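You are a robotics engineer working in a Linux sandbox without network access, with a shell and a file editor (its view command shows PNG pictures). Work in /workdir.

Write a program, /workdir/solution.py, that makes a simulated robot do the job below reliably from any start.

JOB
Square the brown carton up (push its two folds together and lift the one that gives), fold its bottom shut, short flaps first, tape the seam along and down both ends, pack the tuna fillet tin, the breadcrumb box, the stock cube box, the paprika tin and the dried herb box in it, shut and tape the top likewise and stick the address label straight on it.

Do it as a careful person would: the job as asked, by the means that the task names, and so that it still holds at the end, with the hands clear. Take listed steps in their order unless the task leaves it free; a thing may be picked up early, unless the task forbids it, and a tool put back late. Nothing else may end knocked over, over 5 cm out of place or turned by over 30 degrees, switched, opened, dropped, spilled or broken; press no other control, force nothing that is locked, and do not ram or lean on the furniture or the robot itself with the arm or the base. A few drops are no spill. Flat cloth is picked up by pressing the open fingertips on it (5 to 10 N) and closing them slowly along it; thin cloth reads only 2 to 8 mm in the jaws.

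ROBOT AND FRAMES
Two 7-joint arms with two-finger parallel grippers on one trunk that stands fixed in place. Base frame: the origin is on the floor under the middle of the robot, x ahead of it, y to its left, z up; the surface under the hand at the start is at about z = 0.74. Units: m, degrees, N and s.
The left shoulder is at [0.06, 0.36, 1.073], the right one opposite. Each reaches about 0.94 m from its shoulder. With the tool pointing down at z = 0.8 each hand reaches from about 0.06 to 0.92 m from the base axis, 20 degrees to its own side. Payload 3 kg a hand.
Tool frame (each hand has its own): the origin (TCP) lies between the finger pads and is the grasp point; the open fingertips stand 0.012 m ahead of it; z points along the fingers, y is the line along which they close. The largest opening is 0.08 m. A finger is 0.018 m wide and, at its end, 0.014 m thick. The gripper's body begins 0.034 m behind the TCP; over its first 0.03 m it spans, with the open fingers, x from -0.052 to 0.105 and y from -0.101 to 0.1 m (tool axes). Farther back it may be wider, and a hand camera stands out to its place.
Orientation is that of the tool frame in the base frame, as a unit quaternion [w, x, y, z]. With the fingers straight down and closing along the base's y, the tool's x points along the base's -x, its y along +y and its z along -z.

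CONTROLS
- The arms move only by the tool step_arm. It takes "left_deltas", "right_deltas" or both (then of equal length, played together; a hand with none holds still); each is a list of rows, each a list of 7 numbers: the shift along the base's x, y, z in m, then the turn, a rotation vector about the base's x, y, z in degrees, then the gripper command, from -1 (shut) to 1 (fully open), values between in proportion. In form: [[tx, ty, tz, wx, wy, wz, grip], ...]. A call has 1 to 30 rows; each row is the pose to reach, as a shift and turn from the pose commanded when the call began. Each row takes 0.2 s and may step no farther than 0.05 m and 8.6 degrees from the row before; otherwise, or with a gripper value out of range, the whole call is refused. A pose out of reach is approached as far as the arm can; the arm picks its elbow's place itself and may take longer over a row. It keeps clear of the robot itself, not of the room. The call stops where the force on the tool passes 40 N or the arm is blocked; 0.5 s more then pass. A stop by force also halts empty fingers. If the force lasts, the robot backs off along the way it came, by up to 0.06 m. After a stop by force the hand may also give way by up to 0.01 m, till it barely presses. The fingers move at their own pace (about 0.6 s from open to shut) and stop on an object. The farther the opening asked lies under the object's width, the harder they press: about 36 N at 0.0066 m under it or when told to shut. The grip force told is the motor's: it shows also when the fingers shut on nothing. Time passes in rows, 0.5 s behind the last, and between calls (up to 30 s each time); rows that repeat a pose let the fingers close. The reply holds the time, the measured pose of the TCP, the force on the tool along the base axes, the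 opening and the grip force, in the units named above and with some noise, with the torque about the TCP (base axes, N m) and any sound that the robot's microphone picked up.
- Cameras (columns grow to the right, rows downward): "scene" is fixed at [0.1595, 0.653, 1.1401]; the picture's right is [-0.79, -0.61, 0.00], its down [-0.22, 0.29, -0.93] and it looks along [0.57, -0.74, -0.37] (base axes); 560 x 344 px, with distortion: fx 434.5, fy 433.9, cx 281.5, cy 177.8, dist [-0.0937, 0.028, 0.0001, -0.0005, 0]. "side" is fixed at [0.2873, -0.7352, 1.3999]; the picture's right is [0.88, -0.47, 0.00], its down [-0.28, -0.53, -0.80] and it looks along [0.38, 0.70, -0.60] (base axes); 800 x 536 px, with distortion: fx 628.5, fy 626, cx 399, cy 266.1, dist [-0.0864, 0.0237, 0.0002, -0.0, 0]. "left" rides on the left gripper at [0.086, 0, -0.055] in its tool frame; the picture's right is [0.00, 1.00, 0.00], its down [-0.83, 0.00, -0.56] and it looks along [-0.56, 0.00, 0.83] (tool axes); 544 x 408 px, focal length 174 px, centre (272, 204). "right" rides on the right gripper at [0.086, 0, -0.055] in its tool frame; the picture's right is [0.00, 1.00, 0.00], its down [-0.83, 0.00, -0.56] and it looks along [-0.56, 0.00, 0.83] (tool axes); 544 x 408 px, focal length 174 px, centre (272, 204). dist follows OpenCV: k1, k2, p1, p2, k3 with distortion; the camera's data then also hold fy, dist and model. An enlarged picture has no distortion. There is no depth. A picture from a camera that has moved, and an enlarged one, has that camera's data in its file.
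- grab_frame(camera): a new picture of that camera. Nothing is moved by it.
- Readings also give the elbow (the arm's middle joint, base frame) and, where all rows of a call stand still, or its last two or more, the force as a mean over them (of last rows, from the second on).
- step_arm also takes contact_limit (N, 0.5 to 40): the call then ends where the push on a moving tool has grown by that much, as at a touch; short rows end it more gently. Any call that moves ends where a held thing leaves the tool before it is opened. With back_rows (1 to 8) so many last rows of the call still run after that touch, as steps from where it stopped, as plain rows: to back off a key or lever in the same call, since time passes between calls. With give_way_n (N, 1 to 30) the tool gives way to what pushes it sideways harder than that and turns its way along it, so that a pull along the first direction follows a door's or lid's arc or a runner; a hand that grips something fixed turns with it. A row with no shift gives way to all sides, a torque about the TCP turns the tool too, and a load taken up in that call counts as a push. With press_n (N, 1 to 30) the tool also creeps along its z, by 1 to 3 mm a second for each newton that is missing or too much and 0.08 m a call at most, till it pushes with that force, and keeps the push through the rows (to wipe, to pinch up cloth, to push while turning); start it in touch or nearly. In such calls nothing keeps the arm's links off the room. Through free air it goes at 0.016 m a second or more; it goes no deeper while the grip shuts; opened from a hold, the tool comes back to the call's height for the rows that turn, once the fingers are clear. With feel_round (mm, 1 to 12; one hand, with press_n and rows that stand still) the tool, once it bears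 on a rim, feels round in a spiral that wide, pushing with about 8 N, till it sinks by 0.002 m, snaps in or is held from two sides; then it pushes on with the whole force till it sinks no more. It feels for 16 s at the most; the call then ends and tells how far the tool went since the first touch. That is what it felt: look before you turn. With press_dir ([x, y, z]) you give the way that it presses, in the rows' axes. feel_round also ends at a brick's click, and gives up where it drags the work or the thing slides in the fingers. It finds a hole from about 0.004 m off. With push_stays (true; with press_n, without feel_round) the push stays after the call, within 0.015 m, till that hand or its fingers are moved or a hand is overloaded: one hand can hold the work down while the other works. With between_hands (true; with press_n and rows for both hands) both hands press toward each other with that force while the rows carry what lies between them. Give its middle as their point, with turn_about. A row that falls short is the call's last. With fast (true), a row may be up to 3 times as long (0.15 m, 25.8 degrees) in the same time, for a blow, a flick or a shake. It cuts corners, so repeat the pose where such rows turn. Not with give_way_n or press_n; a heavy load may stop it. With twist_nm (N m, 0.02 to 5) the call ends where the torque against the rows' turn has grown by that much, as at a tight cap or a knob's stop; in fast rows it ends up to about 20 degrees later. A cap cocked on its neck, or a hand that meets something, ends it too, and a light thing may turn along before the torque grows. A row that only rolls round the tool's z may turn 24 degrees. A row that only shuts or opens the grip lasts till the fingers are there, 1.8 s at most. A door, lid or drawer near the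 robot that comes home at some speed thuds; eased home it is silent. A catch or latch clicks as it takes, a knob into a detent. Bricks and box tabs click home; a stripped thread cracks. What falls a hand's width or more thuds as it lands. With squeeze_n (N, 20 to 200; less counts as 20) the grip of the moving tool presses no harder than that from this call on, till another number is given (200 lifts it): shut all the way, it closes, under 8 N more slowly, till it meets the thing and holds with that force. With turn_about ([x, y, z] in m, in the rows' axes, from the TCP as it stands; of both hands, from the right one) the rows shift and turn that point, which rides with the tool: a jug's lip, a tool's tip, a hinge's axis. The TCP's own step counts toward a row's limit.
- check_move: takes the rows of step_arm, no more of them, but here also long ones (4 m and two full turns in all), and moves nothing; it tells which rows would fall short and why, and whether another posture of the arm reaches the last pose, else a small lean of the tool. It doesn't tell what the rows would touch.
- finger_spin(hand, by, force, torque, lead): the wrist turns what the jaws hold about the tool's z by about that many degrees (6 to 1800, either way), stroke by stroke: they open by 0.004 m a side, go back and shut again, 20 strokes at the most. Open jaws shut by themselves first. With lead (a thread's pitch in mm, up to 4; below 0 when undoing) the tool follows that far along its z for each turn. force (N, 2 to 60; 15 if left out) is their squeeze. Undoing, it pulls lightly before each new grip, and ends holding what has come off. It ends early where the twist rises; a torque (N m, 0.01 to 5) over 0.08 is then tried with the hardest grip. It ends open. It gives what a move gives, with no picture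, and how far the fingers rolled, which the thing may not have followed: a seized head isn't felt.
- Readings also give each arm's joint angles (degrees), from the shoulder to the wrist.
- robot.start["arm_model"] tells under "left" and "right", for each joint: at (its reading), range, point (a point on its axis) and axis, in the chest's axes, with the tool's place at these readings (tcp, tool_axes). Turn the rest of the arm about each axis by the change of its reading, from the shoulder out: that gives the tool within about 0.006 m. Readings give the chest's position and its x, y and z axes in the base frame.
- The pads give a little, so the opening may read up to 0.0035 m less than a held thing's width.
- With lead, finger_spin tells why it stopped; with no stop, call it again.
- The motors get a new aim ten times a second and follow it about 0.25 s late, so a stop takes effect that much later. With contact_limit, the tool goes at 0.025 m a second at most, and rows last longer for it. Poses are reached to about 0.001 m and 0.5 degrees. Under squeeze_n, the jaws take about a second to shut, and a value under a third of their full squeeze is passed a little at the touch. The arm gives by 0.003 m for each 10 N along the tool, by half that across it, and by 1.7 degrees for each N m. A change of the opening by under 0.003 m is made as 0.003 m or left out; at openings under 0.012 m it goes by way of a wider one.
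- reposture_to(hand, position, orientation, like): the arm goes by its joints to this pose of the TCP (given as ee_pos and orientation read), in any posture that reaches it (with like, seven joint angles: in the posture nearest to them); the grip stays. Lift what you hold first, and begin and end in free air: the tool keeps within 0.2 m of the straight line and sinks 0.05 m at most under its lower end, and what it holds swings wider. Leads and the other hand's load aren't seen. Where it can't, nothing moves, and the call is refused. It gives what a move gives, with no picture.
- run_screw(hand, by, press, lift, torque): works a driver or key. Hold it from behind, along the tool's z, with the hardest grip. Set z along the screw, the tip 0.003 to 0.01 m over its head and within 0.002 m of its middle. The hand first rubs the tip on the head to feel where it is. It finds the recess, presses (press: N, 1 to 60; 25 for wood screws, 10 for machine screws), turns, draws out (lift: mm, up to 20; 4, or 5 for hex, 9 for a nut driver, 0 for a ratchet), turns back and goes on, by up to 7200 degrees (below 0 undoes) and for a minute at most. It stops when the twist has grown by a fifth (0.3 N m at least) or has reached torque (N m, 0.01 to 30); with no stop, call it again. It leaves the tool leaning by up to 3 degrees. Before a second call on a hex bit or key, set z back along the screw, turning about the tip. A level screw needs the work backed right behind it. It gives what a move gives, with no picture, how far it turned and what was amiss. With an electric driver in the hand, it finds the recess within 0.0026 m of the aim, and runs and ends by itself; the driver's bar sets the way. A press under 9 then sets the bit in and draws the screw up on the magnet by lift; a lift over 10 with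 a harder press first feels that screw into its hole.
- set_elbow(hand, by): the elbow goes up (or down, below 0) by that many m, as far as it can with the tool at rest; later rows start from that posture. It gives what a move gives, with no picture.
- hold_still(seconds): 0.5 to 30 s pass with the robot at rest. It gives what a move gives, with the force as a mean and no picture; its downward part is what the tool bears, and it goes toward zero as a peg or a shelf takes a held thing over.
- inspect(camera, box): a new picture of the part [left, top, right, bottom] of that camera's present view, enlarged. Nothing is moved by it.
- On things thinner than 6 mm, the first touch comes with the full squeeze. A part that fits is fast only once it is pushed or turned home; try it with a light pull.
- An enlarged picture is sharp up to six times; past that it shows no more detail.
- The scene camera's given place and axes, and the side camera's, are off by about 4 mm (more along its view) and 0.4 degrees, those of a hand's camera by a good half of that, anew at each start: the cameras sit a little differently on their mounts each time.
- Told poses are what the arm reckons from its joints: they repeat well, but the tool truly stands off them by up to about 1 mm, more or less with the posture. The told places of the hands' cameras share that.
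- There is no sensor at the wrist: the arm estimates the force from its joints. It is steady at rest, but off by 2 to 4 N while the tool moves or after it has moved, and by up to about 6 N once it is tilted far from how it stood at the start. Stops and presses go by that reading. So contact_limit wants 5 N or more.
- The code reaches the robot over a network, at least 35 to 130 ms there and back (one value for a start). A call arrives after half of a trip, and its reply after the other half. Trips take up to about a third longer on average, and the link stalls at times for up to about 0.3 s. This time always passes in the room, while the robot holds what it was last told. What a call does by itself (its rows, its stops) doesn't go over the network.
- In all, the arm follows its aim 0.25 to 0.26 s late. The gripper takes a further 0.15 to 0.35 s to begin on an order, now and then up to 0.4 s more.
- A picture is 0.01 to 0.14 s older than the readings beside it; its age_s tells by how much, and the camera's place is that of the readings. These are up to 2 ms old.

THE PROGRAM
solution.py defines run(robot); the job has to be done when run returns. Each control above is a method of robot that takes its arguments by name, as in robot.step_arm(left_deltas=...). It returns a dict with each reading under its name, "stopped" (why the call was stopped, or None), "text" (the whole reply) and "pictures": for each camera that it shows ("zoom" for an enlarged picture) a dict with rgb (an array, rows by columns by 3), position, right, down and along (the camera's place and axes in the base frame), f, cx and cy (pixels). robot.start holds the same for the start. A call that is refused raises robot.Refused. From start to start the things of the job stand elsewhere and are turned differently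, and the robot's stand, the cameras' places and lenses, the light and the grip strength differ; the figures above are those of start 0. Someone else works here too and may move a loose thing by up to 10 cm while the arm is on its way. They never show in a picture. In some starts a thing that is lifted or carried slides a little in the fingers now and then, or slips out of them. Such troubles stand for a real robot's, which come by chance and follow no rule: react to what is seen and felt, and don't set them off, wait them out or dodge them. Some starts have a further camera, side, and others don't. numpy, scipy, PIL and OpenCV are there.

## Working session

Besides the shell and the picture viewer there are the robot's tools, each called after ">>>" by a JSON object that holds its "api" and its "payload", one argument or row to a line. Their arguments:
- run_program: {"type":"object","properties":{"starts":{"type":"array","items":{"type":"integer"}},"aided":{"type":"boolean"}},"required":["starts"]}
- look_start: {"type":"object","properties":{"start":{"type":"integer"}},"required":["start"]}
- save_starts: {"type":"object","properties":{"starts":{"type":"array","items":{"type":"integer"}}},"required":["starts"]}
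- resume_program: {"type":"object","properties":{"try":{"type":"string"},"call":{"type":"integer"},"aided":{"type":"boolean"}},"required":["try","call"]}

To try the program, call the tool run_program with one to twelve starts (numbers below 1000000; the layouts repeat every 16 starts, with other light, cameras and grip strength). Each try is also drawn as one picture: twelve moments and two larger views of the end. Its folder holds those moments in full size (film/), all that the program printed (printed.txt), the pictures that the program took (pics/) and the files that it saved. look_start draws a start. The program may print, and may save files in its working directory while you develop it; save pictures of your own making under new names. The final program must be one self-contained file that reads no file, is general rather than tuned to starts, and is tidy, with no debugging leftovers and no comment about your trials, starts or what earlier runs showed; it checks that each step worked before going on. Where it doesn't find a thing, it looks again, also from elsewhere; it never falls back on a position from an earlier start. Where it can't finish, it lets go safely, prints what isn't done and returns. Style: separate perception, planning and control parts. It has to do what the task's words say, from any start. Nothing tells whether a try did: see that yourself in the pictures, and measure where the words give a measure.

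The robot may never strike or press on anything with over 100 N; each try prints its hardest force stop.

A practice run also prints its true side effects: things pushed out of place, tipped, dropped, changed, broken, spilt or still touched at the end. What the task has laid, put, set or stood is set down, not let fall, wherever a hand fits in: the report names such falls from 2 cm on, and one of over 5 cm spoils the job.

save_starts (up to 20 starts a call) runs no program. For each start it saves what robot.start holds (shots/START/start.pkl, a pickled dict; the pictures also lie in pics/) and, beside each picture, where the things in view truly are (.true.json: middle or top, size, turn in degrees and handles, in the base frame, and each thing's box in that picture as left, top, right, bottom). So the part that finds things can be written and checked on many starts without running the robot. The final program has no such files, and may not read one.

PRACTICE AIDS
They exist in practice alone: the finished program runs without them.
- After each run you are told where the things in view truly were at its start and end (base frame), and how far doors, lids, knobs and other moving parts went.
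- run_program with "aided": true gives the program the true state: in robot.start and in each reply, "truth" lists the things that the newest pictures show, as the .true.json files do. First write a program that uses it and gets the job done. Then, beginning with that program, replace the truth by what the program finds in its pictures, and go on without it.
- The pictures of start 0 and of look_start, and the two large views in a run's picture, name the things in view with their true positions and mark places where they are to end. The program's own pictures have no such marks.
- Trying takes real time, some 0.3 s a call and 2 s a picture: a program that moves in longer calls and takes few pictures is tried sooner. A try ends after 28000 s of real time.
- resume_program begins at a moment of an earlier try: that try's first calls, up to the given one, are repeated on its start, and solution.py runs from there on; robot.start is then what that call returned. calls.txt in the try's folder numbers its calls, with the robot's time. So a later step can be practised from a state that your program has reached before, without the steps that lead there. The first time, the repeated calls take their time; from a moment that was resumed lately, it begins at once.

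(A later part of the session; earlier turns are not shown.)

```bash
cd /workdir; sed -n 420,650p src/e_job.py; cat build.py; ls dev; cat dev/tail.py 2>/dev/null
```

```text
    def turn_over(self):
        carton, spot = self.carton, work_spot(self.mat)
        if not carton.on_flaps:
            return
        on_end = spot + X * 0.01 + Z * (END - BOARD / 2)
        self.turn_quarter(carton.centre - carton.along * 0.03, carton.yaw, -50, on_end + Z * 0.03)
        upright = Carton(*spot[:2], 0, 180 - carton.skew)
        self.turn_quarter(on_end + [-0.024, 0, 0.04], 0, -80, upright.centre + [0.04, 0, 0.0255])
        self.carton, self.taped = upright, False
        self.locate(upright, WALLS)

    def turn_quarter(self, start, yaw, roll, goal):
        """Clamp the long walls at one point, tip the carton away from the robot, and set that point down at the goal."""
        def raised(poses, height):
            return {hand: shifted(pose, Z * height) for hand, pose in poses.items()}

        arms, squeeze, lift = self.arms, -0.004, MAT + 0.195
        arms.move_both(raised(clamping(start, yaw, roll, 0.045), 0.08), clamping(start, yaw, roll, 0.016))
        arms.move_both(clamping(start, yaw, roll, squeeze), step=0.005, rest=1)
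        expect((arms.force("left") - arms.force("right"))[1] > 6, "the hands do not meet the carton")
        arms.move_both(*(clamping(at_height(start + (goal - start) * share, lift), yaw * (1 - share), roll + 90 * share, squeeze)
                         for share in np.linspace(0, 1, 7)), clamping(goal + Z * 0.01, 0, roll + 90, squeeze), step=0.02, turn=5)
        arms.move_both(clamping(goal, 0, roll + 90, squeeze), clamping(goal, 0, roll + 90, 0.012), step=0.004)
        arms.move_both(raised(clamping(goal, 0, roll + 90, 0.047), 0.08))

    # ---- packing --------------------------------------------------------------------------------

    def pack(self, name):
        spot, tried = work_spot(self.mat), []
        for _ in range(10):
            kind, plan = self.approach(name, tried)
            if plan and kind == "drag":
                self.drag(plan)
            elif plan:
                self.transfer(plan, kind == "pack")
                if kind == "pack" and self.shows_inside(name, plan.hand):
                    break
            elif self.shows_inside(name, "right"):
                break
            else:
                self.shove(spot[1] - 0.1 if self.carton.y > spot[1] - 0.05 else spot[1])
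                tried.clear()
        else:
            raise Stalled("it does not get into the carton")
        if abs(self.carton.y - spot[1]) > 0.03:
            self.shove(spot[1])
        del self.goods[name]
        for hand in () if self.goods else HANDS:
            self.arms.park(hand)

    def approach(self, name, tried):
        """Hover over a thing with a move for it that has not been tried; gives its kind and poses, if there is one."""
        look_round = True
        for _ in range(6):
            if look_round:
                self.arms.park("right")
                if not self.look_at_goods(name):
                    break
            box = self.goods[name]
            kind, plan = plan_packing(name, box, self.carton, self.obstacles(but=name) + carton_boxes(self.carton), tried)
            if plan is None:
                break
            try:
                seen = self.look_closely(name, plan)
            except Stalled:
                seen = None
            shift = np.linalg.norm(seen.centre - box.centre) if seen else 1.0
            if shift < 0.006 and seen.size == box.size:
                tried.append(plan)
                seen = replace(seen, yaw=box.yaw + wrap(seen.yaw - box.yaw, 180))
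                return kind, plan._replace(grasp=carried(plan.grasp, box, seen))
            if seen is None or seen.size != box.size and not look_round:
                tried.append(plan)
            self.goods[name], look_round = seen or box, shift > 0.025
        return None, None

    def look_closely(self, name, plan):
        box = self.goods[name]
        self.arms.park(OTHER[plan.hand])
        self.arms.travel({plan.hand: within_reach(plan.hand, shifted(plan.grasp, -plan.grasp.frame[:, 2] * 0.11))}, CARRY + 0.06)
        return find_good(self.eyes.zoom(plan.hand, box.corners(), 0.025), name, True)

    def shows_inside(self, name, hand):
        self.arms.park(OTHER[hand])
        frame = self.arms.aim[hand].frame if self.arms.aim[hand].frame[2, 2] < -0.99 else down()
        self.arms.travel({hand: within_reach(hand, peering(self.carton, frame))}, CARRY + 0.04)
        return lies_in(self.eyes.zoom(hand, self.carton.panels()[::3, 0], 0.04), self.carton, name)

    def shove(self, y):
        """Slide the open carton aside, to get at what lies under its flap, or back."""
        arms, path = self.arms, shoving(self.carton, y)
        arms.park("left")
        arms.travel({"right": shifted(path[0], Z * 0.045)})
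        expect(not arms.move("right", path[0], step=0.004, contact_limit=10), "the hand does not fit between the flaps")
        arms.move("right", *path[1:], step=0.008)
        arms.shift("right", Z * 0.12)
        self.locate(replace(self.carton, y=y, yaw=0))

    def drag(self, plan):
        arms, (_, hand, press, release) = self.arms, plan
        back = -press.frame[:, 2]
        try:
            arms.move(hand, shifted(press, back * 0.05))
            expect(not arms.move(hand, shifted(press, back * 0.02), shifted(press, Z * 0.005), step=0.004, contact_limit=10),
                   "the hand lands on something")
            arms.move(hand, Pose(), press_n=5, press_dir=[0, 0, -1], rest=6)
            arms.move(hand, Pose(at_height(release.point, arms.aim[hand].point[2])), press_n=5, press_dir=[0, 0, -1], step=0.008)
        except Stalled as trouble:
            print(f"Trying again: {trouble}.")
        arms.back_off(hand)

    def transfer(self, plan, inside):
        """Pick a thing up and set it down, or back where it was if the way is barred."""
        arms, (_, hand, grasp, release) = self.arms, plan
        try:
            self.pick(hand, grasp)
            self.put(hand, release, inside)
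        except Stalled as trouble:
            print(f"Trying again: {trouble}.")
            if arms.holds(hand, 0.018):
                self.put(hand, grasp, False)
                self.locate(self.carton, WALLS)
            arms.back_off(hand)

    def pick(self, hand, grasp):
        arms, back = self.arms, -grasp.frame[:, 2]
        arms.move(hand, shifted(grasp, back * 0.05))
        expect(not arms.move(hand, grasp, step=0.004, contact_limit=10), "the fingers land on something")
        expect(arms.grip(hand, SHUT) > 0.018, "the fingers shut on nothing")
        arms.move(hand, Pose(grasp.point + Z * 0.01), Pose(grasp.point + Z * 0.01 + back * 0.07), step=GENTLE)

    def put(self, hand, release, inside):
        arms = self.arms
        over = Pose(at_height(release.point, max(CARRY, release.point[2] + 0.03)), release.frame)
        arms.travel({hand: shifted(over, self.carton.across * 0.16) if inside else over}, CARRY)
        arms.move(hand, over, Pose(at_height(over.point, 0.88) if inside else release.point + Z * 0.015))
        arms.move(hand, Pose(release.point), step=0.005, contact_limit=10)
        expect(not inside or arms.pose(hand).point[2] < self.carton.lid[2], "the hand does not fit between the flaps")
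        arms.grip(hand, release.opening - 0.004)
        arms.move(hand, Pose(release.point - release.frame[:, 2] * 0.11))

    # ---- label ----------------------------------------------------------------------------------

    def lay_label(self):
        if self.label is None and self.label_on_lid():
            return
        arms, carton, path = self.arms, self.carton, laying_label(self.carton)
        arms.park("right")
        if self.look_at_goods("label"):
            self.take_label()
        expect(self.label is None, "the label is not to be seen")      # once taken, it clings to a finger
        arms.travel({"left": shifted(path[0], Z * 0.04 - carton.along * 0.018)._replace(opening=SHUT)}, carton.lid[2] + 0.15)
        arms.move("left", *path, step=0.005, turn=3, rest=3)
        arms.grip("left", 0.012)
        arms.shift("left", -carton.along * 0.03, step=0.003)
        arms.shift("left", Z * 0.05 - carton.along * 0.06, step=0.01)
        expect(self.label_on_lid(), "the label does not lie on the carton")

    def take_label(self):
        arms, grasp, ahead = self.arms, label_grasp(self.label), heading(self.label.yaw)
        arms.travel({"left": shifted(grasp, Z * 0.06 - ahead * 0.08)})
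        arms.move("left", shifted(grasp, -ahead * 0.04))
        arms.move("left", grasp, step=0.008, rest=1)
        arms.grip("left", SHUT)
        self.label = None
        arms.shift("left", Z * 0.01 - ahead * 0.02, Z * 0.04 - ahead * 0.05, Z * 0.1 - ahead * 0.1, step=0.006)

    def label_on_lid(self):
        self.arms.park("left")
        for back in (0, 0.05):
            self.arms.travel({"right": above("right", self.carton.x - back, self.carton.y)})
            label = find_label(self.eyes.zoom("right", carton_strokes(self.carton)[:, 0]), self.carton.lid[2])
            if label:
                return label
        return None

    def press_label(self):
        """Dab the label down along its length; a wipe would drag the carton."""
        arms, carton = self.arms, self.carton
        for along in (0.04, 0, -0.04):
            dab = Pose(label_place(carton) + carton.along * along + Z * TIP, down(carton.yaw), 0.03)
            arms.travel({"right": shifted(dab, Z * 0.01)}, carton.lid[2] + 0.03)
            arms.move("right", shifted(dab, -Z * 0.003), step=0.004, rest=1)
        label = self.label_on_lid()
        expect(label and abs(label.yaw - carton.yaw) < 6, "the label does not lie straight on the carton")

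    # ---- when a step stalls ---------------------------------------------------------------------

    def attempt(self, title, step):
        """Try a step up to three times; tells whether it was done."""
        for tries in range(3):
            try:
                if tries:
                    self.take_stock()
                step()
                return True
            except Stalled as trouble:
                print(f"Could not {title}: {trouble}.")
                self.let_go()
        return False

    def let_go(self):
        for move, hand in product((self.arms.back_off, self.arms.park), HANDS):
            with suppress(Stalled):
                move(hand)

    def take_stock(self):
        """See how the carton was left."""
        known = self.carton
        if known and known.lying:
            upended = [Carton(*work_spot(self.mat)[:2], yaw, 75, on_flaps=True) for yaw in (-75, 0)]
            self.locate(known, skew_spread=8, others=[*upended, *(replace(known, skew=skew) for skew in range(15, 80, 15))])
        elif known and self.taped:
            self.locate(known, others=[Carton(*work_spot(self.mat)[:2], 0)] if known.on_flaps else [])
        elif known:
            self.locate(known, WALLS, others=[replace(known, flaps=(62, 30, 62, 30))])


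def run(robot):
    job = Job(robot)
    steps = job.steps()
    for index, (title, step) in enumerate(steps):
        if not job.attempt(title, step):
            print("Not done: " + "; ".join(title for title, _ in steps[index:]) + ".")
            return
    job.let_go()
    print("The carton is packed, taped and labelled.")
"""python build.py            -> final solution.py
   python build.py 'args'     -> with the dev tail, calling dev_run(robot, args)"""
import glob,sys
s=''.join(open(f).read() for f in sorted(glob.glob('/workdir/src/*.py')))
if len(sys.argv)>1: s+=open('/workdir/dev/tail.py').read()+f'\ndef run(robot): dev_run(robot, {sys.argv[1]})\n'
if len(sys.argv)>2: s+='\ndef experiment(job):\n    arms=job.arms\n'+''.join('    '+l for l in open(sys.argv[2]))
compile(s,'solution.py','exec'); open('/workdir/solution.py','w').write(s); print(len(s.splitlines()),'lines')
__pycache__
colstat.py
data.py
e.py
e1.py
ed.py
ends.py
kin.py
layouts.py
lib.py
moved.py
ortho.py
pr.sh
reach1.py
reach2.py
src.py
steps.py
t_146.py
t_a.py
t_cal.py
t_cal2.py
t_cal3.py
t_card.py
t_clut.py
t_clut2.py
t_col.py
t_depth.py
t_depth2.py
t_draw.py
t_end.py
t_far.py
t_far2.py
t_flat.py
t_fold.py
t_g2.py
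t_g3.py
t_g4.py
t_g5.py
t_goods.py
t_gun.py
t_hand.py
t_hand2.py
t_in.py
t_loc.py
t_mat.py
t_nudge.py
t_p12.py
t_pack.py
t_pinch.py
t_plan.py
t_q7.py
t_roll.py
t_slips.py
t_sq.py
t_sw.py
t_tape.py
t_why.py
tail.py

# ------------------------------ dev tail ------------------------------
import pickle, time as _time
np.set_printoptions(precision=3, suppress=True, linewidth=200)
DATA = []; TRUTH = {}; CALLS = [0]
_print = print; LOG = open('log.txt', 'w')
def print(*a, **k):
    _print(*a, file=LOG, flush=True)
    if a and str(a[0]).startswith(('Could', 'Trying', 'FINISHED', 'Not done', '!!')): _print(f'[{CALLS[0]}]', *a)
class Spy:
    def __init__(s, r): s.r = r; s.start = r.start; s.Refused = r.Refused
    def __getattr__(s, n):
        def f(**k):
            CALLS[0] += 1
            out = getattr(s.r, n)(**k)
            if n in ('inspect', 'grab_frame'):
                TRUTH.clear(); TRUTH.update({t['name']: t for t in out.get('truth', [])})
                s.pic = next(iter(out['pictures'].values()))
            elif n in ('step_arm', 'reposture_to', 'set_elbow'):
                import traceback
                who = [f.name for f in traceback.extract_stack() if hasattr(Job, f.name)]
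                H = [h for h in HANDS if h + '_deltas' in k or k.get('hand') == h]
                o = ' '.join(f"{h[0].upper()} p{np.array(out[h+'_ee_pos'])} F{np.round(out[h+'_wrist_force']).astype(int)} o{out[h+'_opening']*1000:.0f} g{out[h+'_grasp_force']:.0f} q{','.join(str(round(q)) for q in out[h+'_joint angles'])}" for h in H)
                ex = [l[:150] for l in out['text'].splitlines() if l.startswith('heard') or 'out of reach' in l or 'itself' in l]
                print(f"  [{CALLS[0]}] {who[-1] if who else ''} {o}", *ex, (out['stopped'] or '')[:90])
            return out
        return f
def true_carton(T, guess):
    F = {k.split()[2] + ' ' + k.split()[3]: t for k, t in T.items() if k.startswith('brown carton') and k.endswith('flap')}
    if 'brown carton' not in T: return None
    C = T['brown carton']; f = np.array(C['centre'])
    sk = T['brown carton right wall']['now'] if 'brown carton right wall' in T else (180 - T['brown carton back wall']['now'] if 'brown carton back wall' in T else None)
    if sk is None: return None
    u = heading(C['yaw'])
    if C['tilt'] < 30:
        m = f + u * WIDTH / 2 * cos(sk)
        return Carton(m[0], m[1], C['yaw'], sk, lying=True)
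    on_flaps = f[2] > 0.83; end = 'bottom' if on_flaps else 'top'
    piv = {k.split()[0]: np.array(t['pivot']) for k, t in F.items()}
    for k, t in F.items():
        if k.endswith(end): piv[k.split()[0]] = np.array(t['pivot'])
    piv['front'] = f
    if 'brown carton back wall' in T: piv['back'] = np.array(T['brown carton back wall']['centre'])
    m = (piv['front'] + piv['back']) / 2 if 'back' in piv else (piv['left'] + piv['right']) / 2
    yaw = wrap(C['yaw'], 180)
    s = (piv['front'] - m) * [1, 1, 0]; s = unit(s) * np.sign(s[1])
    sk = sk if (heading(yaw) @ s > 0) == (sk < 90) else 180 - sk
    folds = list(guess.flaps)
    for k, t in F.items():
        if k.endswith(end):
            d = np.array(t['pivot']) - m
            name = ('left' if d[1] > 0 else 'right') if k.split()[0] in ('front', 'back') else ('far' if d[0] > 0 else 'near')
            folds[WALLS.index(name)] = t['now']
    return Carton(m[0], m[1], yaw, sk, on_flaps=on_flaps, flaps=tuple(folds))
SUPPORT = [0]; _fit = fit_carton
def fit_carton(*a, **k):
    r = _fit(*a, **k); SUPPORT[0] = r[1]; return r
_fc = find_carton
def find_carton(*a, **k):
    r = _fc(*a, **k); SUPPORT[0] = r[1]; return r
def noisy(f):
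    def g(*a, **k):
        r = f(*a, **k); print(f'   {f.__name__} [{CALLS[0]}]', np.array(r) if isinstance(r, Seat) else r); return r
    return g
find_seat, seam_is_taped, end_is_taped, lies_in, find_gun = map(noisy, (find_seat, seam_is_taped, end_is_taped, lies_in, find_gun))
def show(c):
    return 'None' if c is None else f"({c.x:.4f},{c.y:.4f}) yaw {c.yaw:.1f} skew {c.skew:.1f} flaps {np.round(c.flaps).astype(int)}"
def injector(job, drops):
    '''drops: list of (method name, nth play in it, share of its rows): the held thing is let fall there.'''
    import traceback; orig = job.arms.play; counts = {}
    def play(rows, options):
        who = [f.name for f in traceback.extract_stack() if hasattr(Job, f.name)][-1]
        counts[who] = counts.get(who, 0) + 1
        for name, n, share in drops:
            if name == who and n == counts[who]:
                orig(rows[:max(1, round(share * len(rows)))], options); hand = next(iter(rows[0])); a = job.arms.aim[hand]
                print(f'!! drop in {who} {n} at', a.point)
                orig([{hand: a._replace(opening=min(job.arms.pose(hand).opening + 0.014, 0.08))}] * 6, {})
                if 'label' in who: orig([{hand: job.arms.aim[hand]._replace(point=a.point - a.frame[:, 2] * k * 0.01)} for k in (1, 2, 3, 3, 3)], {})
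                orig([{hand: job.arms.aim[hand]._replace(opening=0.0)}] * 4, {})
                raise Stalled('the held thing left the tool')
        return orig(rows, options)
    job.arms.play = play
def dev_run(robot, first=0, last=99, oracle=False, save=True, setup=None, drops=None):
    spy = Spy(robot); job = Job(spy); pics = []
    for name in ('wide', 'zoom'):
        def wrapit(orig):
            def f(hand, *a):
                v = orig(hand, *a); import traceback
                who = [f.name for f in traceback.extract_stack() if hasattr(Job, f.name)]
                pics.append(dict(TRUTH))
                if save: DATA.append(dict(call=CALLS[0], who=who, hand=hand, picture=v.picture, truth=dict(TRUTH), mount=job.eyes.mounts[hand], gains=job.eyes.gains[hand], pose=tuple(job.arms.pose(hand)), mat=job.mat))
                return v
            return f
        setattr(job.eyes, name, wrapit(getattr(job.eyes, name)))
    def spy_locate(orig):
        def f(*a, **k):
            pics.clear(); n = len(DATA); guess = a[0] if a else Carton(0, 0, 0)
            try: c = orig(*a, **k)
            except Stalled as e:
                if not oracle: raise
                print('   locate stalled', e); c = None
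            T = {}
            for t in pics: T.update(t)
            t = true_carton(T, guess) if T else None
            if T and t is None or (T and not t.lying and sum(k.endswith('flap') for k in T) < 4 and oracle):
                spy.grab_frame(camera='scene'); T.update(TRUTH); t = true_carton(T, guess)
            print(f'   LOCATE [{CALLS[0]}] seen', show(c), f's{SUPPORT[0]:.2f} | true', show(t))
            for d in DATA[n:]: d['guess'] = guess.__dict__; d['true'] = t and t.__dict__; d['group'] = n
            if oracle and t: job.carton = c = t
            return c
        return f
    job.locate = spy_locate(job.locate); job.locate_flat = spy_locate(job.locate_flat)
    if setup: setup(job)
    if drops:
        key = next(t for t in robot.start['truth'] if t['name'] == 'brown carton')['centre']
        chosen = min(drops, key=lambda k: np.hypot(k[0] - key[0], k[1] - key[1])); chosen = drops[chosen]
        last = chosen[0]; injector(job, chosen[1:])
    t0 = _time.time()
    try:
        if 'experiment' in globals(): experiment(job)
        steps = job.steps()
        for i, (title, step) in list(enumerate(steps))[first:last + 1]:
            print(f'== {i} {title} [{CALLS[0]}] t={job.arms.reading["t"]} real {_time.time()-t0:.0f}')
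            pickle.dump(dict(mat=job.mat, mounts=job.eyes.mounts, gains=job.eyes.gains, carton=job.carton and job.carton.__dict__, gun=job.gun and tuple(job.gun), goods=list(job.goods)), open(f'state{i}.pkl', 'wb'))
            if not job.attempt(title, step): break
        else:
            if first < 99: job.let_go(); print('FINISHED', CALLS[0])
    finally:
        if save: pickle.dump(DATA, open('data.pkl', 'wb'))
        print('\n'.join(['.' * 150] * 0))
def resumed(path, park=False):
    def setup(job):
        S = pickle.load(open(path, 'rb')); job.mat = S['mat']; job.eyes.mounts = S['mounts']; job.eyes.gains = S['gains']
        job.carton = S['carton'] and Carton(**S['carton']); job.gun = Gun(*S['gun'])
        for h in HANDS:
            if job.arms.reading[h + '_grasp_force'] > 3: job.arms.aim[h] = job.arms.aim[h]._replace(opening=0.0)
        job.goods = dict.fromkeys(S['goods']); job.clutter = Clutter(job.mat)
        if park:
            for h in HANDS: job.arms.park(h)
    return setup
```

```bash
cd /workdir; cat src/c_planning.py
```

```text
# =============================================================================
# Planning
# =============================================================================

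Pose = namedtuple("Pose", "point frame opening", defaults=(None, None, None))   # None: as it was
Transfer = namedtuple("Transfer", "room hand grasp release")

TIP, FINGER = 0.012, 0.009          # the fingertips stand this far ahead, and to either side
OPEN, SHUT = 0.08, 0.0
PLAY = 0.014                        # the fingers open this much wider than what they take
CRUISE = 1.05                       # height at which a hand clears everything
CARRY = 0.90                        # and at which goods pass over the spread flaps
SKIM = 0.025                        # the tape gun is carried this low over the bench, so that a slip does no harm
SHOULDERS = {hand: np.array([0.06, 0.36 * SIDE[hand], 1.073]) for hand in HANDS}
END = LENGTH / 2 + BOARD            # from the carton's middle to the outside of an end wall
PINCH = 0.057                       # from a flap's hinge to where it is pinched
FLAT_SKEW = 2
FLAT_HALF = (LENGTH + WIDTH) / 2


def shifted(pose, shift):
    return pose._replace(point=pose.point + shift)


def tip_at(point, frame, edge, opening=None):
    """The pose that puts one edge of the fingertips (+1: the camera's) on a point."""
    return Pose(point - frame @ [FINGER * edge, 0, TIP], frame, opening)


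def attitude(hand, frame):
    """A tool frame as a lean (rotation vector) and a yaw that lies within the wrist's range."""
    axis = np.cross(-Z, frame[:, 2])
    lean = axis / (np.linalg.norm(axis) + 1e-12) * np.arctan2(np.linalg.norm(axis), -frame[2, 2])
    camera = Rotation.from_rotvec(-lean).apply(np.array(frame[:, 0]))
    middle = -50 * SIDE[hand]
    return np.r_[np.degrees(lean), wrap(yaw_of(-camera) - middle) + middle]


def frame_of(lean_and_yaw):
    return Rotation.from_rotvec(np.radians(lean_and_yaw[:3])).as_matrix() @ down(lean_and_yaw[3])


def spare_stretch(hand, pose):
    """How much farther the arm could stretch at this pose, and the heading of its wrist."""
    wrist = pose.point - 0.2104 * pose.frame[:, 2] - SHOULDERS[hand]
    return 0.714 - np.hypot(np.hypot(*wrist[:2]) - 0.088, wrist[2]), yaw_of(wrist)


def spare_reach(hand, pose):
    """The spare stretch; below 0 the pose is too far off, or the wrist does not turn to it."""
    spare, bearing = spare_stretch(hand, pose)
    outward_yaw = -SIDE[hand] * attitude(hand, pose.frame)[3]
    return spare if pose.frame[2, 2] >= -0.5 or -SIDE[hand] * bearing - 130 < outward_yaw < 215 else -1.0


def within_reach(hand, pose):
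    """The pose, drawn toward the shoulder if it is too far off."""
    while spare_stretch(hand, pose)[0] < 0.008 and pose.point[0] > 0.4:
        pose = shifted(pose, unit(at_height(SHOULDERS[hand] - pose.point, 0)) * 0.005)
    return pose


def hand_points(pose):
    """Points on the fingers, body, camera and wrist."""
    parts = [grid([-FINGER, 0, FINGER], side * (pose.opening / 2 + np.linspace(0, thickness, 3)), z)
             for side in (-1, 1) for z, thickness in ((TIP, 0.014), (0, 0.017), (-0.012, 0.021), (-0.024, 0.026))]
    for z in (-0.034, -0.06, -0.09):
        parts += [grid([-0.035, 0, 0.035], np.linspace(-0.102, 0.102, 11), z), grid([-0.052], [-0.045, 0, 0.045], z),
                  grid([0.055, 0.08, 0.108 if z > -0.06 else 0.122], [-0.025, 0, 0.025], min(z, -0.048))]
    parts += [grid([-0.05, 0, 0.05], [-0.05, 0, 0.05], z) for z in (-0.13, -0.18)]
    return pose.point + np.concatenate([part.reshape(-1, 3) for part in parts]) @ pose.frame.T


def clearance(points, obstacles):
    return min(obstacle.distance(points).min() for obstacle in obstacles)


def solid_points(box, count=7):
    shares = np.linspace(-0.5, 0.5, count)
    return box.centre + (grid(shares, shares, 0).reshape(-1, 3) * box.size) @ rotation(Z, box.yaw).T


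def gun_boxes(gun):
    turn = rotation(Z, gun.yaw)
    rolls = [Box(gun.hub - Z * 0.022, gun.yaw + 30 * k, (2 * ROLL * cos(15), ROLL * 0.55, 0.056)) for k in range(6)]
    return rolls + [Box(gun.hub + turn @ HANDLE_FROM_HUB, gun.yaw, (0.13, 0.02, 0.03))]


def label_boxes(label):
    feeder = at_height(label.centre + heading(label.yaw) * 0.024, TABLE + FEEDER[2] / 2)
    return [Box(feeder, label.yaw, FEEDER), replace(label, size=(*LABEL, 0.012))]


def carton_boxes(carton):
    """The open carton with its long flaps spread flat and its short flaps upright."""
    short = [Box(carton.lid + carton.along * LENGTH / 2 * end + Z * FLAP / 2, carton.yaw, (0.016, WIDTH, FLAP)) for end in (-1, 1)]
    return [Box(carton.centre, carton.yaw, (2 * END, WIDTH + 2 * BOARD, DEPTH)),
            Box(carton.lid, carton.yaw, (LENGTH, WIDTH + 2 * FLAP + 2 * BOARD, 0.014)), *short]


def parked(hand):
    return Pose(np.array([0.64, 0.62 * SIDE[hand], CRUISE + 0.03]), down(-40 * SIDE[hand]))


def above(hand, x, y):
    """A pose that looks down on the bench ahead of this point."""
    return within_reach(hand, Pose(np.array([x, y, CRUISE]), down(), OPEN))


def beside(hand, spot):
    """A pose that looks at the carton from the hand's own side."""
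    return within_reach(hand, Pose(at_height(spot + Y * SIDE[hand] * 0.17, 1.11), leaning(Y * SIDE[hand], 20), OPEN))


def work_spot(mat):
    """Where the carton is folded: on the mat, as far as the left arm reaches."""
    return np.array([mat[0] - 0.062, max(mat[1] - 0.015, -0.315), MAT])


# ---- squaring up ----------------------------------------------------------------------------------

class Squaring:
    """Poses of the two hands that push the folds of the flat carton together and raise the right one."""

    def __init__(self, flat):
        self.flat, self.along = flat, flat.along
        self.left_fold = at_height(flat.centre, MAT) - flat.along * FLAT_HALF
        right_fold = self.left_fold + flat.along * 2 * FLAT_HALF
        self.pivot = right_fold + Z * 0.0088 - self.rising(FLAT_SKEW) * WIDTH   # the groove is 8.8 mm up
        for self.slide in np.arange(0.125, 0.03, -0.005):
            self.reach = min(spare_reach("left", self.left(angle, 0.004)) for angle in range(24, 85, 6))
            if self.reach > 0.004:
                break

    def rising(self, angle):
        return self.along * cos(angle) + Z * sin(angle)

    def slid(self, angle):
        """The left hand pushes the carton on as it rises, to get room for leaning its camera down."""
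        return self.along * self.slide * np.clip((cos(20) - cos(angle)) / (cos(20) - cos(84)), 0, 1)

    def left(self, angle, push):
        tilt = np.interp(angle, (50, 84), (7, 26))
        height = np.interp(angle, (16, 24), (0.0025, 0.0045)) + 2 * FINGER * sin(tilt)
        point = self.left_fold + self.slid(angle) + self.along * push + Z * height
        return tip_at(point, leaning(-self.along, tilt), -1, 0.04)

    def right(self, angle, push, press=0.0):
        frame = tool_frame(-Z * cos(20) - self.along * sin(20), -self.along)
        point = self.pivot + self.slid(angle) + self.rising(angle) * (WIDTH - press) - self.along * push
        return tip_at(point, frame, 1, 0.04)

    def both(self, angle, push, press=0.0):
        return {"left": self.left(angle, push), "right": self.right(angle, push, press)}

    def result(self, skew):
        centre = self.left_fold + self.slid(84) + self.along * (LENGTH + WIDTH * cos(skew)) / 2
        return replace(self.flat, x=centre[0], y=centre[1], skew=skew)


def squaring_merit(flat, mat, obstacles):
    """How much room and reach the hands have for squaring a flat carton that lies here."""
    path = Squaring(flat)
    poses = [*path.both(FLAT_SKEW, -0.013).values(), *(path.left(angle, 0) for angle in (66, 72, 84))]
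    sheet = Box(flat.centre + Z * 0.006, flat.yaw, (2 * FLAT_HALF, DEPTH + 2 * FLAP, 0))
    points = np.concatenate([solid_points(sheet, 15), *map(hand_points, poses)])
    return min(clearance(points, obstacles), 0.012) + 3 * min(path.reach, 0.004) + 0.02 * path.slide \
        - 0.03 * abs(flat.x - mat[0] + 0.055) - 0.02 * abs(flat.y - mat[1])


def plan_squaring(mat, obstacles):
    """Where the flat carton should lie."""
    return max((Carton(mat[0] + dx, mat[1] + dy, -90, FLAT_SKEW, lying=True)
                for dx in (-0.085, -0.07, -0.055, -0.04) for dy in np.arange(-0.05, 0.051, 0.005)),
               key=partial(squaring_merit, mat=mat, obstacles=obstacles))


def sliding(flat, goal, mat, height):
    """Poses that slide the flat carton to the goal. It turns only while it slides, so the way may be a detour."""
    turn, way = goal.yaw - flat.yaw, np.linalg.norm(goal.centre - flat.centre)
    midway = (flat.centre + goal.centre) / 2
    midway[0] = min(midway[0] + np.sqrt(max((0.005 * turn) ** 2 - way ** 2, 0)) / 2, max(mat[0], midway[0]))
    return [Pose(at_height(point, height), down(flat.yaw + 90 + share * turn)) for point, share in ((midway, 0.53), (goal.centre, 1.06))]


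def upper_hinge(carton):
    """The middle of the hinge of the upper flap that faces the robot, on the lying carton."""
    return carton.centre + carton.slant * WIDTH / 2 + carton.axis * DEPTH / 2 + Z * BOARD / 2


def pinch(carton, hinge, pitch):
    """The fingers on that flap's tip, pointing at its hinge and this far from straight down."""
    frame = tool_frame(-carton.axis * sin(pitch) - Z * cos(pitch), carton.along)
    return Pose(hinge - frame[:, 2] * PINCH, frame)


def standing_up(carton):
    """Poses that tip the lying carton up over its far lower edge. It is drawn in late, to keep it over the bench."""
    edge = at_height(carton.centre - carton.axis * (DEPTH / 2 + FLAP), MAT)
    poses = []
    for angle in range(10, 91, 10):
        lift = np.interp(angle, (0, 20, 90), (0, 0.012, 0.045))
        hinge = edge + rotation(-carton.along, angle) @ (upper_hinge(carton) - edge) + carton.axis * 0.2 * (angle / 90) ** 2
        poses.append(pinch(carton, hinge + Z * lift, min(60, 90 - angle)))
    return poses


def standing(carton):
    """The pinch on the right flap of the carton as it stands."""
    hinge, direction, _ = carton.flap("right", carton.fold("right"))
    return Pose(hinge + direction * PINCH, down(carton.yaw))


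# ---- flaps ----------------------------------------------------------------------------------------

def spreading(carton, hand, angle, radius, gap=0.0):
    """Fingers on the inner face of the hand's long flap, which stands this far outward."""
    tilt = 28 if hand == "left" else 20
    hinge, direction, normal = carton.flap(hand, -angle)
    point = hinge + direction * radius - normal * (BOARD / 2 + gap)
    return tip_at(point, leaning(carton.wall(hand)[1], tilt), 1 if angle < 90 - tilt else -1, 0.05)


def folding_short(carton, name, angle):
    """Shut fingers on the tip of a short flap; they bear down on it, as a push would slide the carton."""
    hinge, direction, normal = carton.flap(name, angle)
    inward = -carton.wall(name)[1]
    closing = unit(inward + carton.along * np.sign(inward @ carton.along))
    point = hinge + direction * np.interp(angle, (90, 100), (FLAP, 0.054)) + normal * BOARD / 2 + carton.slant * 0.02
    point += inward * np.interp(angle, (90, 100), (0, 0.014)) + Z * (TIP - np.interp(angle, (15, 35), (0.0025, 0)))
    return Pose(point, tool_frame(-Z, -carton.across + closing * (carton.across @ closing)), SHUT)


def holding_short(carton):
    """The open right hand on both short flaps, between their tips and clear of the left flap."""
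    tips = [hinge + direction * FLAP for hinge, direction, _ in
            (carton.flap(name, carton.fold(name)) for name in ("near", "far"))]
    point = at_height(np.mean(tips, axis=0) - carton.slant * 0.04, carton.lid[2] + TIP - 0.0025)
    return Pose(point, down(carton.yaw + 90), OPEN)


def folding_long(carton, hand, angle, offset=0.0):
    """Fingers on the outer face of the hand's long flap. The right camera is on top, clear of the tape gun."""
    hinge, direction, normal = carton.flap(hand, angle)
    gap = BOARD / 2 + max(0, 2 * FINGER * sin(angle - 45))
    frame = tool_frame(-Z - carton.wall(hand)[1], -Z * SIDE[hand])
    return tip_at(hinge + direction * 0.06 + normal * gap + carton.along * offset, frame, -SIDE[hand], 0.06)


def on_lid(carton, along, across, height, turn=0):
    """The left fingertips on the shut flaps; turned by 45 degrees, they straddle the seam."""
    point = carton.lid + carton.along * along + carton.across * across + Z * height
    return tip_at(point, rotation(Z, turn) @ leaning(carton.across, 45), 1, 0.06)


# ---- tape gun -------------------------------------------------------------------------------------

def gun_grasp(gun):
    return Pose(gun.hub + rotation(Z, gun.yaw) @ GRIP_FROM_HUB, down(gun.yaw), 0.05)


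def seated(pose, seat):
    """The pose that puts a gun which has shifted in the fingers where this pose would put one that has not."""
    frame = pose.frame @ rotation(Y, -seat.sag)
    return pose._replace(point=pose.point + pose.frame[:, 0] * seat.slide - frame[:, 2] * seat.sink, frame=frame)


def gun_swing(carton):
    """Poses to the right of the carton that stand the level gun up over its roller, in line with the seam."""
    poses = []
    for pitch in range(0, 90, 15):
        below = (ROLLER_FROM_GRIP[0] + ROLLER) * sin(pitch) + (GUN_TOP + GRIP_FROM_HUB[2] - TABLE) * cos(pitch)
        point = np.array([0.61, carton.y - np.interp(pitch, (30, 75), (0.23, 0.19)), TABLE + SKIM + below])
        poses.append(Pose(point, rotation(heading(90 - pitch), pitch) @ down(-pitch)))
    return poses + [shifted(rolling(carton, -0.04, MAT + ROLLER + SKIM - carton.lid[2], 0), -carton.across * 0.16)]


def round_corner(carton):
    """Poses that take the hanging gun from there to behind the far wall."""
    return [shifted(rolling(carton, END + 0.034, -0.04, 22), -carton.across * 0.13), rolling(carton, END + 0.03, -0.04, 5)]


def over_end(carton, name):
    """The hand with its camera out beyond an end wall."""
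    outward = carton.wall(name)[1]
    return Pose(carton.lid + outward * END + Z * 0.09, tool_frame(-Z, outward))


def rolling(carton, along, height, lean):
    """The gun hanging over the seam, its roller here from the lid's middle, its head leaning ahead."""
    ahead = carton.along * sin(lean) - Z * cos(lean)
    gun = np.column_stack([ahead, np.cross(-carton.across, ahead), -carton.across])
    return Pose(carton.lid + carton.along * along + Z * height - gun @ ROLLER_FROM_GRIP, gun @ down())


# ---- turning over ---------------------------------------------------------------------------------

def clamping(point, yaw, roll, gap):
    """Both hands on the long walls at either side of a point, rolled about the line between them."""
    across = heading(yaw + 90)
    poses = {}
    for hand in HANDS:
        outward = across * SIDE[hand]
        frame = rotation(across, roll) @ tool_frame(-Z * cos(65) - outward * sin(65), Z)
        poses[hand] = tip_at(point + outward * (WIDTH / 2 + BOARD + gap), frame, 1, 0.06)
    return poses


# ---- packing --------------------------------------------------------------------------------------

# Where each thing goes: its middle along and across the carton, its turn, and the height of its underside.
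STOWAGE = dict(zip(GOODS, ((0.054, 0, 0, 0), (-0.053, 0, 0, 0), (0, -0.051, 0, 0),
                           (0, -0.010, 90, 0.032), (0, 0.051, 0, 0))))


def stowed(name, size, carton):
    along, across, turn, height = STOWAGE[name]
    middle = carton.centre + carton.along * along + carton.across * across
    return Box(at_height(middle, MAT + 2 * BOARD + height + size[2] / 2), carton.yaw + turn, size)


def peering(carton, frame):
    """The upright hand with its camera over the middle of the carton."""
    return Pose(carton.lid + Z * 0.12 - frame[:, 0] * 0.075, frame)


def shoving(carton, y):
    """Poses of the fingers inside a long wall that slide the open carton to this y and straighten it."""
    way = np.sign(y - carton.y)
    goal = replace(carton, y=y, yaw=0)
    return [Pose(at.lid + at.across * way * (WIDTH / 2 - FINGER - gap) - Z * 0.004, down(at.yaw + 90), 0.06)
            for at, gap in ((carton, 0.015), (carton, 0), (goal, 0), (goal, 0.015))]


def carried(grasp, box, goal):
    """Where a grasp ends up when its box is taken to the goal."""
    turn = rotation(Z, goal.yaw - box.yaw)
    return Pose(goal.centre + turn @ (grasp.point - box.centre), turn @ grasp.frame, grasp.opening)


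def grasps_of(box, leans, offsets):
    for quarter, lean, offset in product(range(4), leans, offsets):
        yaw, width = box.yaw + 90 * quarter, box.size[1 - quarter % 2]
        if width < OPEN - 0.01 and abs(offset) < box.size[quarter % 2] / 2 - 0.012:
            point = at_height(box.centre + heading(yaw) * offset, box.top - 0.001 - 0.003 * abs(sin(lean)))
            yield Pose(point, rotation(heading(yaw + 90), lean) @ down(yaw), width + PLAY)


def room_for(hand, pose, obstacles):
    """The least clearance of a hand that comes in along its fingers; below 0 it does not fit or reach."""
    back = -pose.frame[:, 2]
    reach = min(spare_reach(hand, shifted(pose, shift)) for shift in (0, back * 0.06, at_height([0, 0], 0.9 - pose.point[2])))
    if reach < 0.004:
        return reach - 0.004
    points = hand_points(pose)
    return min(clearance(points + back * np.arange(0, 0.1, 0.015)[:, None, None], obstacles),
               points[:, 2].min() - MAT, 0.012)


def releases_in(carton, name, grasp, box):
    """Upright poses that let the thing go over its place, as deep as the hand fits between the flaps."""
    for half_turn in (0, 180):
        goal = stowed(name, box.size, carton)
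        pose = carried(grasp, box, replace(goal, yaw=goal.yaw + half_turn))
        pose = pose._replace(point=at_height(pose.point, max(pose.point[2] + 0.001, carton.lid[2] - 0.032)))
        if np.abs((hand_points(pose) - carton.centre) @ carton.along).max() < LENGTH / 2 - 0.003:
            yield pose


def best_of(plans):
    """The plan that leaves the most room, if any leaves some."""
    return max((plan for plan in plans if plan.room > 0), key=lambda plan: plan.room, default=None)


def packings(name, box, carton, obstacles):
    """Ways to take a thing straight into the carton."""
    for hand, grasp in product(HANDS, grasps_of(box, (0,), (0, 0.006, -0.006, 0.012))):
        for release in releases_in(carton, name, grasp, box):
            if spare_reach(hand, shifted(release, Z * 0.14)) > 0:
                off_centre = np.linalg.norm((grasp.point - box.centre)[:2])
                yield Transfer(room_for(hand, grasp, obstacles) - 0.1 * off_centre, hand, grasp, release)


def ranked(poses, obstacles):
    """Those of these poses that a hand can take, roomy and upright ones first."""
    rated = [(room_for(hand, pose, obstacles) - 0.02 * min(1 + pose.frame[2, 2], 0.2), hand, pose)
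             for pose in poses for hand in HANDS]
    return sorted((entry for entry in rated if entry[0] > 0), key=lambda entry: -entry[0])


def relays(name, box, carton, obstacles):
    """Ways to set a thing down on a free spot from where it can be packed."""
    grasps = ranked(grasps_of(box, (0, 18, -18, 35, -35), (0, 0.012, -0.012)), obstacles)[:12]
    spots = [replace(box, centre=at_height([x, y], box.centre[2]), yaw=yaw) for yaw in (0, 90)
             for x in np.arange(0.565, 0.8, 0.03) for y in carton.y + np.arange(0.2, 0.5, 0.03)]
    spots = sorted(spots, key=lambda spot: -min(clearance(solid_points(spot, 3), obstacles), 0.06))
    for spot in spots[:40] if grasps else ():
        onward = best_of(packings(name, spot, carton, obstacles))
        if onward and clearance(solid_points(spot), obstacles) > 0.012:
            for (room, hand, grasp), half_turn in product(grasps, (0, 180)):
                release = carried(grasp, box, replace(spot, yaw=spot.yaw + half_turn))
                yield Transfer(min(room, onward.room, room_for(hand, release, obstacles)), hand, grasp, release)


def presses_at(spots, leans):
    """Shut fingertips on these spots, the hand leaning by these rotation vectors."""
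    for lean, yaw in product(leans, range(0, 360, 30)):
        frame = frame_of([*lean, yaw])
        lowest = [*-np.sign(frame[2, :2].round(2)) * (FINGER, 0.012), TIP]
        yield from (Pose(spot - frame @ lowest, frame, SHUT) for spot in spots)


def presses_on(box, obstacles):
    """Presses on the middle of a thing's top or, where there is no room for those, on its near rim from afar."""
    middle = at_height(box.centre, box.top)
    leans = [np.zeros(3)] + [heading(direction) * tilt for direction in range(0, 360, 45) for tilt in (12, 24, 36)]
    presses = ranked(presses_at([middle], leans), obstacles)
    if not presses or presses[0][0] < 0.004:
        rim = solid_points(replace(box, centre=middle, size=tuple(np.subtract(box.size, 0.022))), 3)
        leans = [heading(direction) * tilt for direction in range(-150, -29, 15) for tilt in (20, 30, 40, 50, 60)]
        presses += ranked(presses_at(rim[np.argsort(rim[:, 0])[[0, 1, 4]]], leans), obstacles)
    return sorted(presses, key=lambda entry: -entry[0])[:12]


def drags(box, obstacles):
    """Ways to slide a thing, under the fingertips, to where it can be grasped, or at least toward the robot."""
    presses = presses_on(box, obstacles)
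    least = min(clearance(solid_points(box), obstacles) - 0.002, 0.006)
    for distance, direction in product((0.025, 0.05, 0.08), range(0, 360, 30)) if presses else ():
        path = np.outer(np.linspace(0.25, 1, 4), heading(direction) * distance)
        goal = replace(box, centre=box.centre + path[-1])
        if goal.centre[0] > 0.54 and clearance(solid_points(box) + path[:, None], obstacles) > least:
            onward = max([-0.04 * path[-1, 0]] + [room for room, _, _ in ranked(grasps_of(goal, (0, 18, -18), (0,)), obstacles)])
            for room, hand, press in presses if onward > 0 else ():
                rooms = [room, onward] + [room_for(hand, shifted(press, shift), obstacles) for shift in path[1::2]]
                yield Transfer(min(rooms), hand, press, shifted(press, path[-1]))


def alike(first, second):
    return first.hand == second.hand and np.linalg.norm(first.grasp.point - second.grasp.point) < 0.02 \
        and np.linalg.norm(turn_between(first.grasp.frame, second.grasp.frame)) < 15


def plan_packing(name, box, carton, obstacles, failed):
    """The next move for a thing, as its kind and its poses: the most direct one that leaves fair room."""
    fallback = (None, None)
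    for kind, plans in (("pack", packings(name, box, carton, obstacles)), ("relay", relays(name, box, carton, obstacles)),
                        ("drag", drags(box, obstacles))):
        plan = best_of(plan for plan in plans if not any(alike(plan, other) for other in failed))
        if plan and plan.room > 0.004:
            return kind, plan
        if plan and (fallback[1] is None or plan.room > fallback[1].room):
            fallback = kind, plan
    return fallback


# ---- label ----------------------------------------------------------------------------------------

def label_frame(yaw, pitch):
    """One finger over the label and one under it, pointing along it and down by the pitch."""
    return tool_frame(heading(yaw) * cos(pitch) - Z * sin(pitch), heading(yaw + 90))


def label_grasp(label):
    frame = label_frame(label.yaw, 32)
    tips = label.centre - heading(label.yaw) * (LABEL[0] / 2 - 0.014) + Z * 0.007
    return Pose(tips - frame[:, 2] * TIP, frame, 0.025)


def label_place(carton):
    return carton.lid + carton.across * 0.030


def laying_label(carton):
    """Poses that set the label's free end down and roll a good part of it on after it."""
    return [Pose(label_place(carton) + carton.along * along + Z * height, label_frame(carton.yaw, pitch))
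            for along, height, pitch in ((-0.012, 0.1, 45), (-0.012, 0.09, 45), (-0.016, 0.08, 45), (-0.03, 0.065, 45),
                                         (-0.04, 0.045, 48), (-0.044, 0.031, 54))]
```

```bash
cd /workdir; ls runs | tail -30; ls runs/097_start148; tail -60 runs/097_start148/log.txt | cut -c1-200; tail -70 runs/097_start148/calls.txt | cut -c1-200
```

```text
090_start129
091_start129
092_start129
093_start129
094_start136
094_start137
094_start138
094_start139
094_start140
094_start141
094_start142
094_start143
094_start144
094_start145
094_start146
094_start147
095_start136
096_start146
097_start148
097_start149
097_start150
097_start151
097_start152
097_start153
097_start154
097_start155
097_start156
097_start157
097_start158
097_start159
calls.txt
data.pkl
film
film.png
log.txt
pics
printed.txt
solution.py
state0.pkl
state1.pkl
state10.pkl
state11.pkl
state12.pkl
state13.pkl
state14.pkl
state2.pkl
state3.pkl
state4.pkl
state5.pkl
state6.pkl
state7.pkl
state8.pkl
state9.pkl
  [510] roll R p[ 0.453 -0.244  0.984] F[-1 -4  0] o22 g25 q-2,8,-12,146,78,98,-26 
  [511] roll R p[ 0.442 -0.243  0.984] F[ 0 -4 -1] o22 g25 q-2,7,-12,148,77,97,-27 heard: rip 
  [512] roll R p[ 0.43  -0.244  0.984] F[-1 -4  0] o22 g25 q-2,6,-13,150,77,97,-27 heard: rip 
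  [513] roll R p[ 0.418 -0.243  0.984] F[-2 -4  1] o22 g24 q-3,4,-13,152,76,97,-28 
  [514] roll R p[ 0.386 -0.243  0.959] F[-2 -5 -5] o22 g25 q-3,6,-13,156,74,97,-32 
  [515] roll R p[ 0.393 -0.243  0.959] F[-3 -4 -7] o22 g25 q-3,6,-13,154,74,97,-32 
  [516] roll R p[ 0.395 -0.243  0.959] F[-4 -4 -7] o22 g25 q-3,7,-13,154,75,97,-32 
  [517] roll R p[ 0.397 -0.244  0.96 ] F[-3 -5 -7] o22 g26 q-3,7,-13,154,75,97,-32 
  [518] roll R p[ 0.399 -0.244  0.959] F[-3 -4 -6] o22 g25 q-3,7,-13,154,75,97,-31 
  [519] roll R p[ 0.401 -0.243  0.96 ] F[-6 -4 -6] o22 g25 q-3,7,-13,153,75,97,-31 
  [520] roll R p[ 0.402 -0.243  0.959] F[-7 -4 -5] o22 g25 q-3,7,-13,153,75,97,-30 heard: rip 
  [521] roll R p[ 0.404 -0.243  0.935] F[-5 -3 -4] o22 g25 q-3,12,-12,151,76,97,-34 heard: rip 
  [522] roll R p[ 0.414 -0.243  0.942] F[-6 -3 -6] o22 g25 q-3,12,-12,150,76,97,-28 
  [523] roll R p[ 0.424 -0.243  0.949] F[-7 -4 -5] o22 g25 q-3,12,-12,149,77,97,-23 heard: snap 
  [524] roll R p[ 0.39  -0.243  0.949] F[-2 -3 -5] o22 g25 q-4,8,-13,154,75,97,-26 
  [525] withdraw_gun R p[ 0.378 -0.407  1.04 ] F[-3 -2 -6] o22 g25 q-17,2,-26,144,53,113,-15 
   find_seat [526] [-6.142 -0.008  0.   ]
  [527] skim R p[ 0.636 -0.398  1.041] F[-4 -5 -6] o22 g25 q-11,35,-18,101,82,120,43 
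   find_seat [528] [ 0.385 -0.002  0.   ]
  [529] skim R p[ 0.636 -0.405  0.956] F[-3 -4 -4] o22 g25 q-9,42,-20,98,78,116,36 
   find_seat [530] [ 0.414 -0.002  0.   ]
  [531] skim R p[ 0.609 -0.474  0.818] F[ 0 -1 -2] o22 g25 q16,32,-28,118,22,43,-19 
  [532] skim R p[ 0.61  -0.473  0.794] F[-1  1 -3] o22 g24 q16,33,-26,123,28,30,-30 
   find_seat [533] [-1.894 -0.005  0.   ]
  [534] skim R p[ 0.689 -0.603  0.791] F[ 0 -1 -4] o22 g25 q-2,47,-22,95,21,43,-51 
  [535] put_gun_down R p[ 0.69  -0.605  0.771] F[-1 -1  6] o22 g25 q-3,50,-20,94,22,42,-51 
  [536] put_gun_down R p[ 0.689 -0.605  0.772] F[0 0 2] o50 g0 q-3,49,-20,94,22,42,-51 
  [537] put_gun_down R p[ 0.689 -0.604  1.05 ] F[0 0 2] o50 g0 q2,26,-28,89,13,68,-46 
  [538] seal L p[ 0.66  -0.066  0.962] F[ 1 -3  0] o60 g0 q-15,48,55,100,8,28,-75 
  [539] search R p[ 0.66  -0.559  1.049] F[ 0 -1  1] o80 g0 q9,18,-31,101,10,64,-24 
   find_gun [540] Gun(hub=array([ 0.751, -0.558,  0.79 ]), yaw=np.float64(18.309542018811825))
  [541] locate L p[ 0.64  -0.073  1.111] F[0 0 0] o80 g0 q0,31,43,83,-6,62,-51 R p[ 0.641 -0.414  1.11 ] F[-1  0  2] o80 g0 q5,7,-17,105,22,74,-109 
  [544] locate L p[0.64  0.026 1.11 ] F[ 1 -1  0] o80 g0 q-14,20,46,96,3,59,-63 
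   LOCATE [544] seen (0.6382,-0.2381) yaw 0.2 skew 90.1 flaps [90 90 90 90] s0.81 | true None
   seam_is_taped [544] True
  [545] looks_taped R p[ 0.525 -0.239  0.927] F[0 1 2] o80 g0 q15,2,0,140,0,38,15 
   end_is_taped [546] True
  [547] looks_taped R p[ 0.723 -0.237  0.986] F[0 0 2] o80 g0 q5,26,6,95,-3,59,-145 
  [548] looks_taped R p[ 0.752 -0.238  0.927] F[1 0 1] o80 g0 q2,36,10,89,-7,56,-167 
   end_is_taped [549] True
  [550] looks_taped R p[ 0.64 -0.62  1.08] F[-1  1  0] o80 g0 q-9,16,-17,98,5,68,-67 
== 14 lay the label on the carton [550] t=1140.9 real 1706
  [551] search L p[0.68 0.12 1.05] F[1 0 2] o80 g0 q2,23,23,92,-9,67,27 
  [553] take_label L p[0.73  0.036 0.889] F[ 1 -1  1] o25 g0 q24,41,10,95,-94,48,35 
  [554] take_label L p[0.766 0.051 0.829] F[ 2 -1  2] o25 g0 q23,51,7,86,-96,45,36 
  [555] take_label L p[0.803 0.067 0.829] F[ 0 -2  1] o25 g0 q21,56,7,79,-95,43,31 
  [556] take_label L p[0.805 0.067 0.834] F[3 0 7] o0 g24 q22,55,7,79,-96,43,32 
  [557] take_label L p[0.711 0.028 0.929] F[ 4 -1 -2] o0 g23 q24,35,12,100,-91,50,32 
  [558] lay_label L p[ 0.608 -0.209  0.977] F[3 0 0] o0 g24 q33,41,23,83,-73,49,5 
  [559] lay_label L p[ 0.595 -0.208  0.868] F[4 1 2] o0 g23 q32,51,25,81,-71,46,5 
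  [560] lay_label L p[ 0.594 -0.209  0.868] F[4 0 2] o12 g0 q32,51,25,81,-71,46,5 
  [561] lay_label L p[ 0.565 -0.208  0.868] F[ 4 -1  1] o12 g0 q33,48,25,87,-72,46,9 
  [562] lay_label L p[ 0.505 -0.209  0.918] F[ 1 -3  0] o12 g0 q33,38,28,97,-69,48,12 
Could not lay the label on the carton: a pose was not reached.
Could not lay the label on the carton: a pose was not reached.
  [571] let_go R p[ 0.64 -0.62  1.08] F[0 1 2] o80 g0 q-10,16,-16,97,5,68,-67 
Could not lay the label on the carton: a pose was not reached.
  [574] let_go L p[0.64  0.621 1.08 ] F[-3 -2  1] o80 g0 q-18,15,-7,97,2,68,-65 
  [575] let_go R p[ 0.64 -0.62  1.08] F[0 0 1] o80 g0 q-11,15,-15,97,4,68,-66 

501 1058.5 s step_arm
502 1060.9 s step_arm
503 1062.3 s step_arm
504 1063.6 s step_arm
505 1065.0 s step_arm
506 1066.4 s step_arm
507 1067.7 s step_arm
508 1068.7 s step_arm
509 1069.7 s step_arm
510 1070.6 s step_arm
511 1071.6 s step_arm
512 1072.7 s step_arm
513 1073.7 s step_arm
514 1077.3 s step_arm
515 1078.2 s step_arm
516 1079.0 s step_arm
517 1079.8 s step_arm
518 1080.5 s step_arm
519 1081.3 s step_arm
520 1082.0 s step_arm
521 1084.4 s step_arm
522 1085.7 s step_arm
523 1086.8 s step_arm
524 1088.2 s step_arm
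525 1091.0 s step_arm
526 1091.0 s grab_frame
527 1094.4 s step_arm
528 1094.5 s grab_frame
529 1098.7 s step_arm
530 1098.7 s grab_frame
531 1105.5 s step_arm
532 1106.6 s step_arm
533 1106.6 s grab_frame
534 1108.8 s step_arm
535 1110.6 s step_arm
536 1113.2 s step_arm
537 1115.8 s step_arm
538 1117.5 s step_arm
539 1119.0 s step_arm
540 1119.1 s inspect
541 1122.7 s step_arm
542 1122.8 s inspect
543 1122.9 s inspect
544 1124.5 s step_arm
545 1128.7 s step_arm
546 1128.7 s inspect
547 1133.9 s step_arm
548 1135.5 s step_arm
549 1135.5 s inspect
550 1140.9 s step_arm
551 1144.9 s step_arm
552 1145.0 s inspect
553 1150.2 s step_arm
554 1151.9 s step_arm
555 1154.4 s step_arm
556 1156.4 s step_arm
557 1162.2 s step_arm
558 1165.5 s step_arm
559 1172.1 s step_arm
560 1174.0 s step_arm
561 1176.6 s step_arm
562 1178.8 s step_arm
563 1183.0 s hold_still
564 1188.3 s hold_still
565 1192.8 s hold_still
566 1197.8 s hold_still
567 1200.1 s step_arm
568 1205.0 s hold_still
569 1209.1 s step_arm
570 1211.7 s step_arm
```

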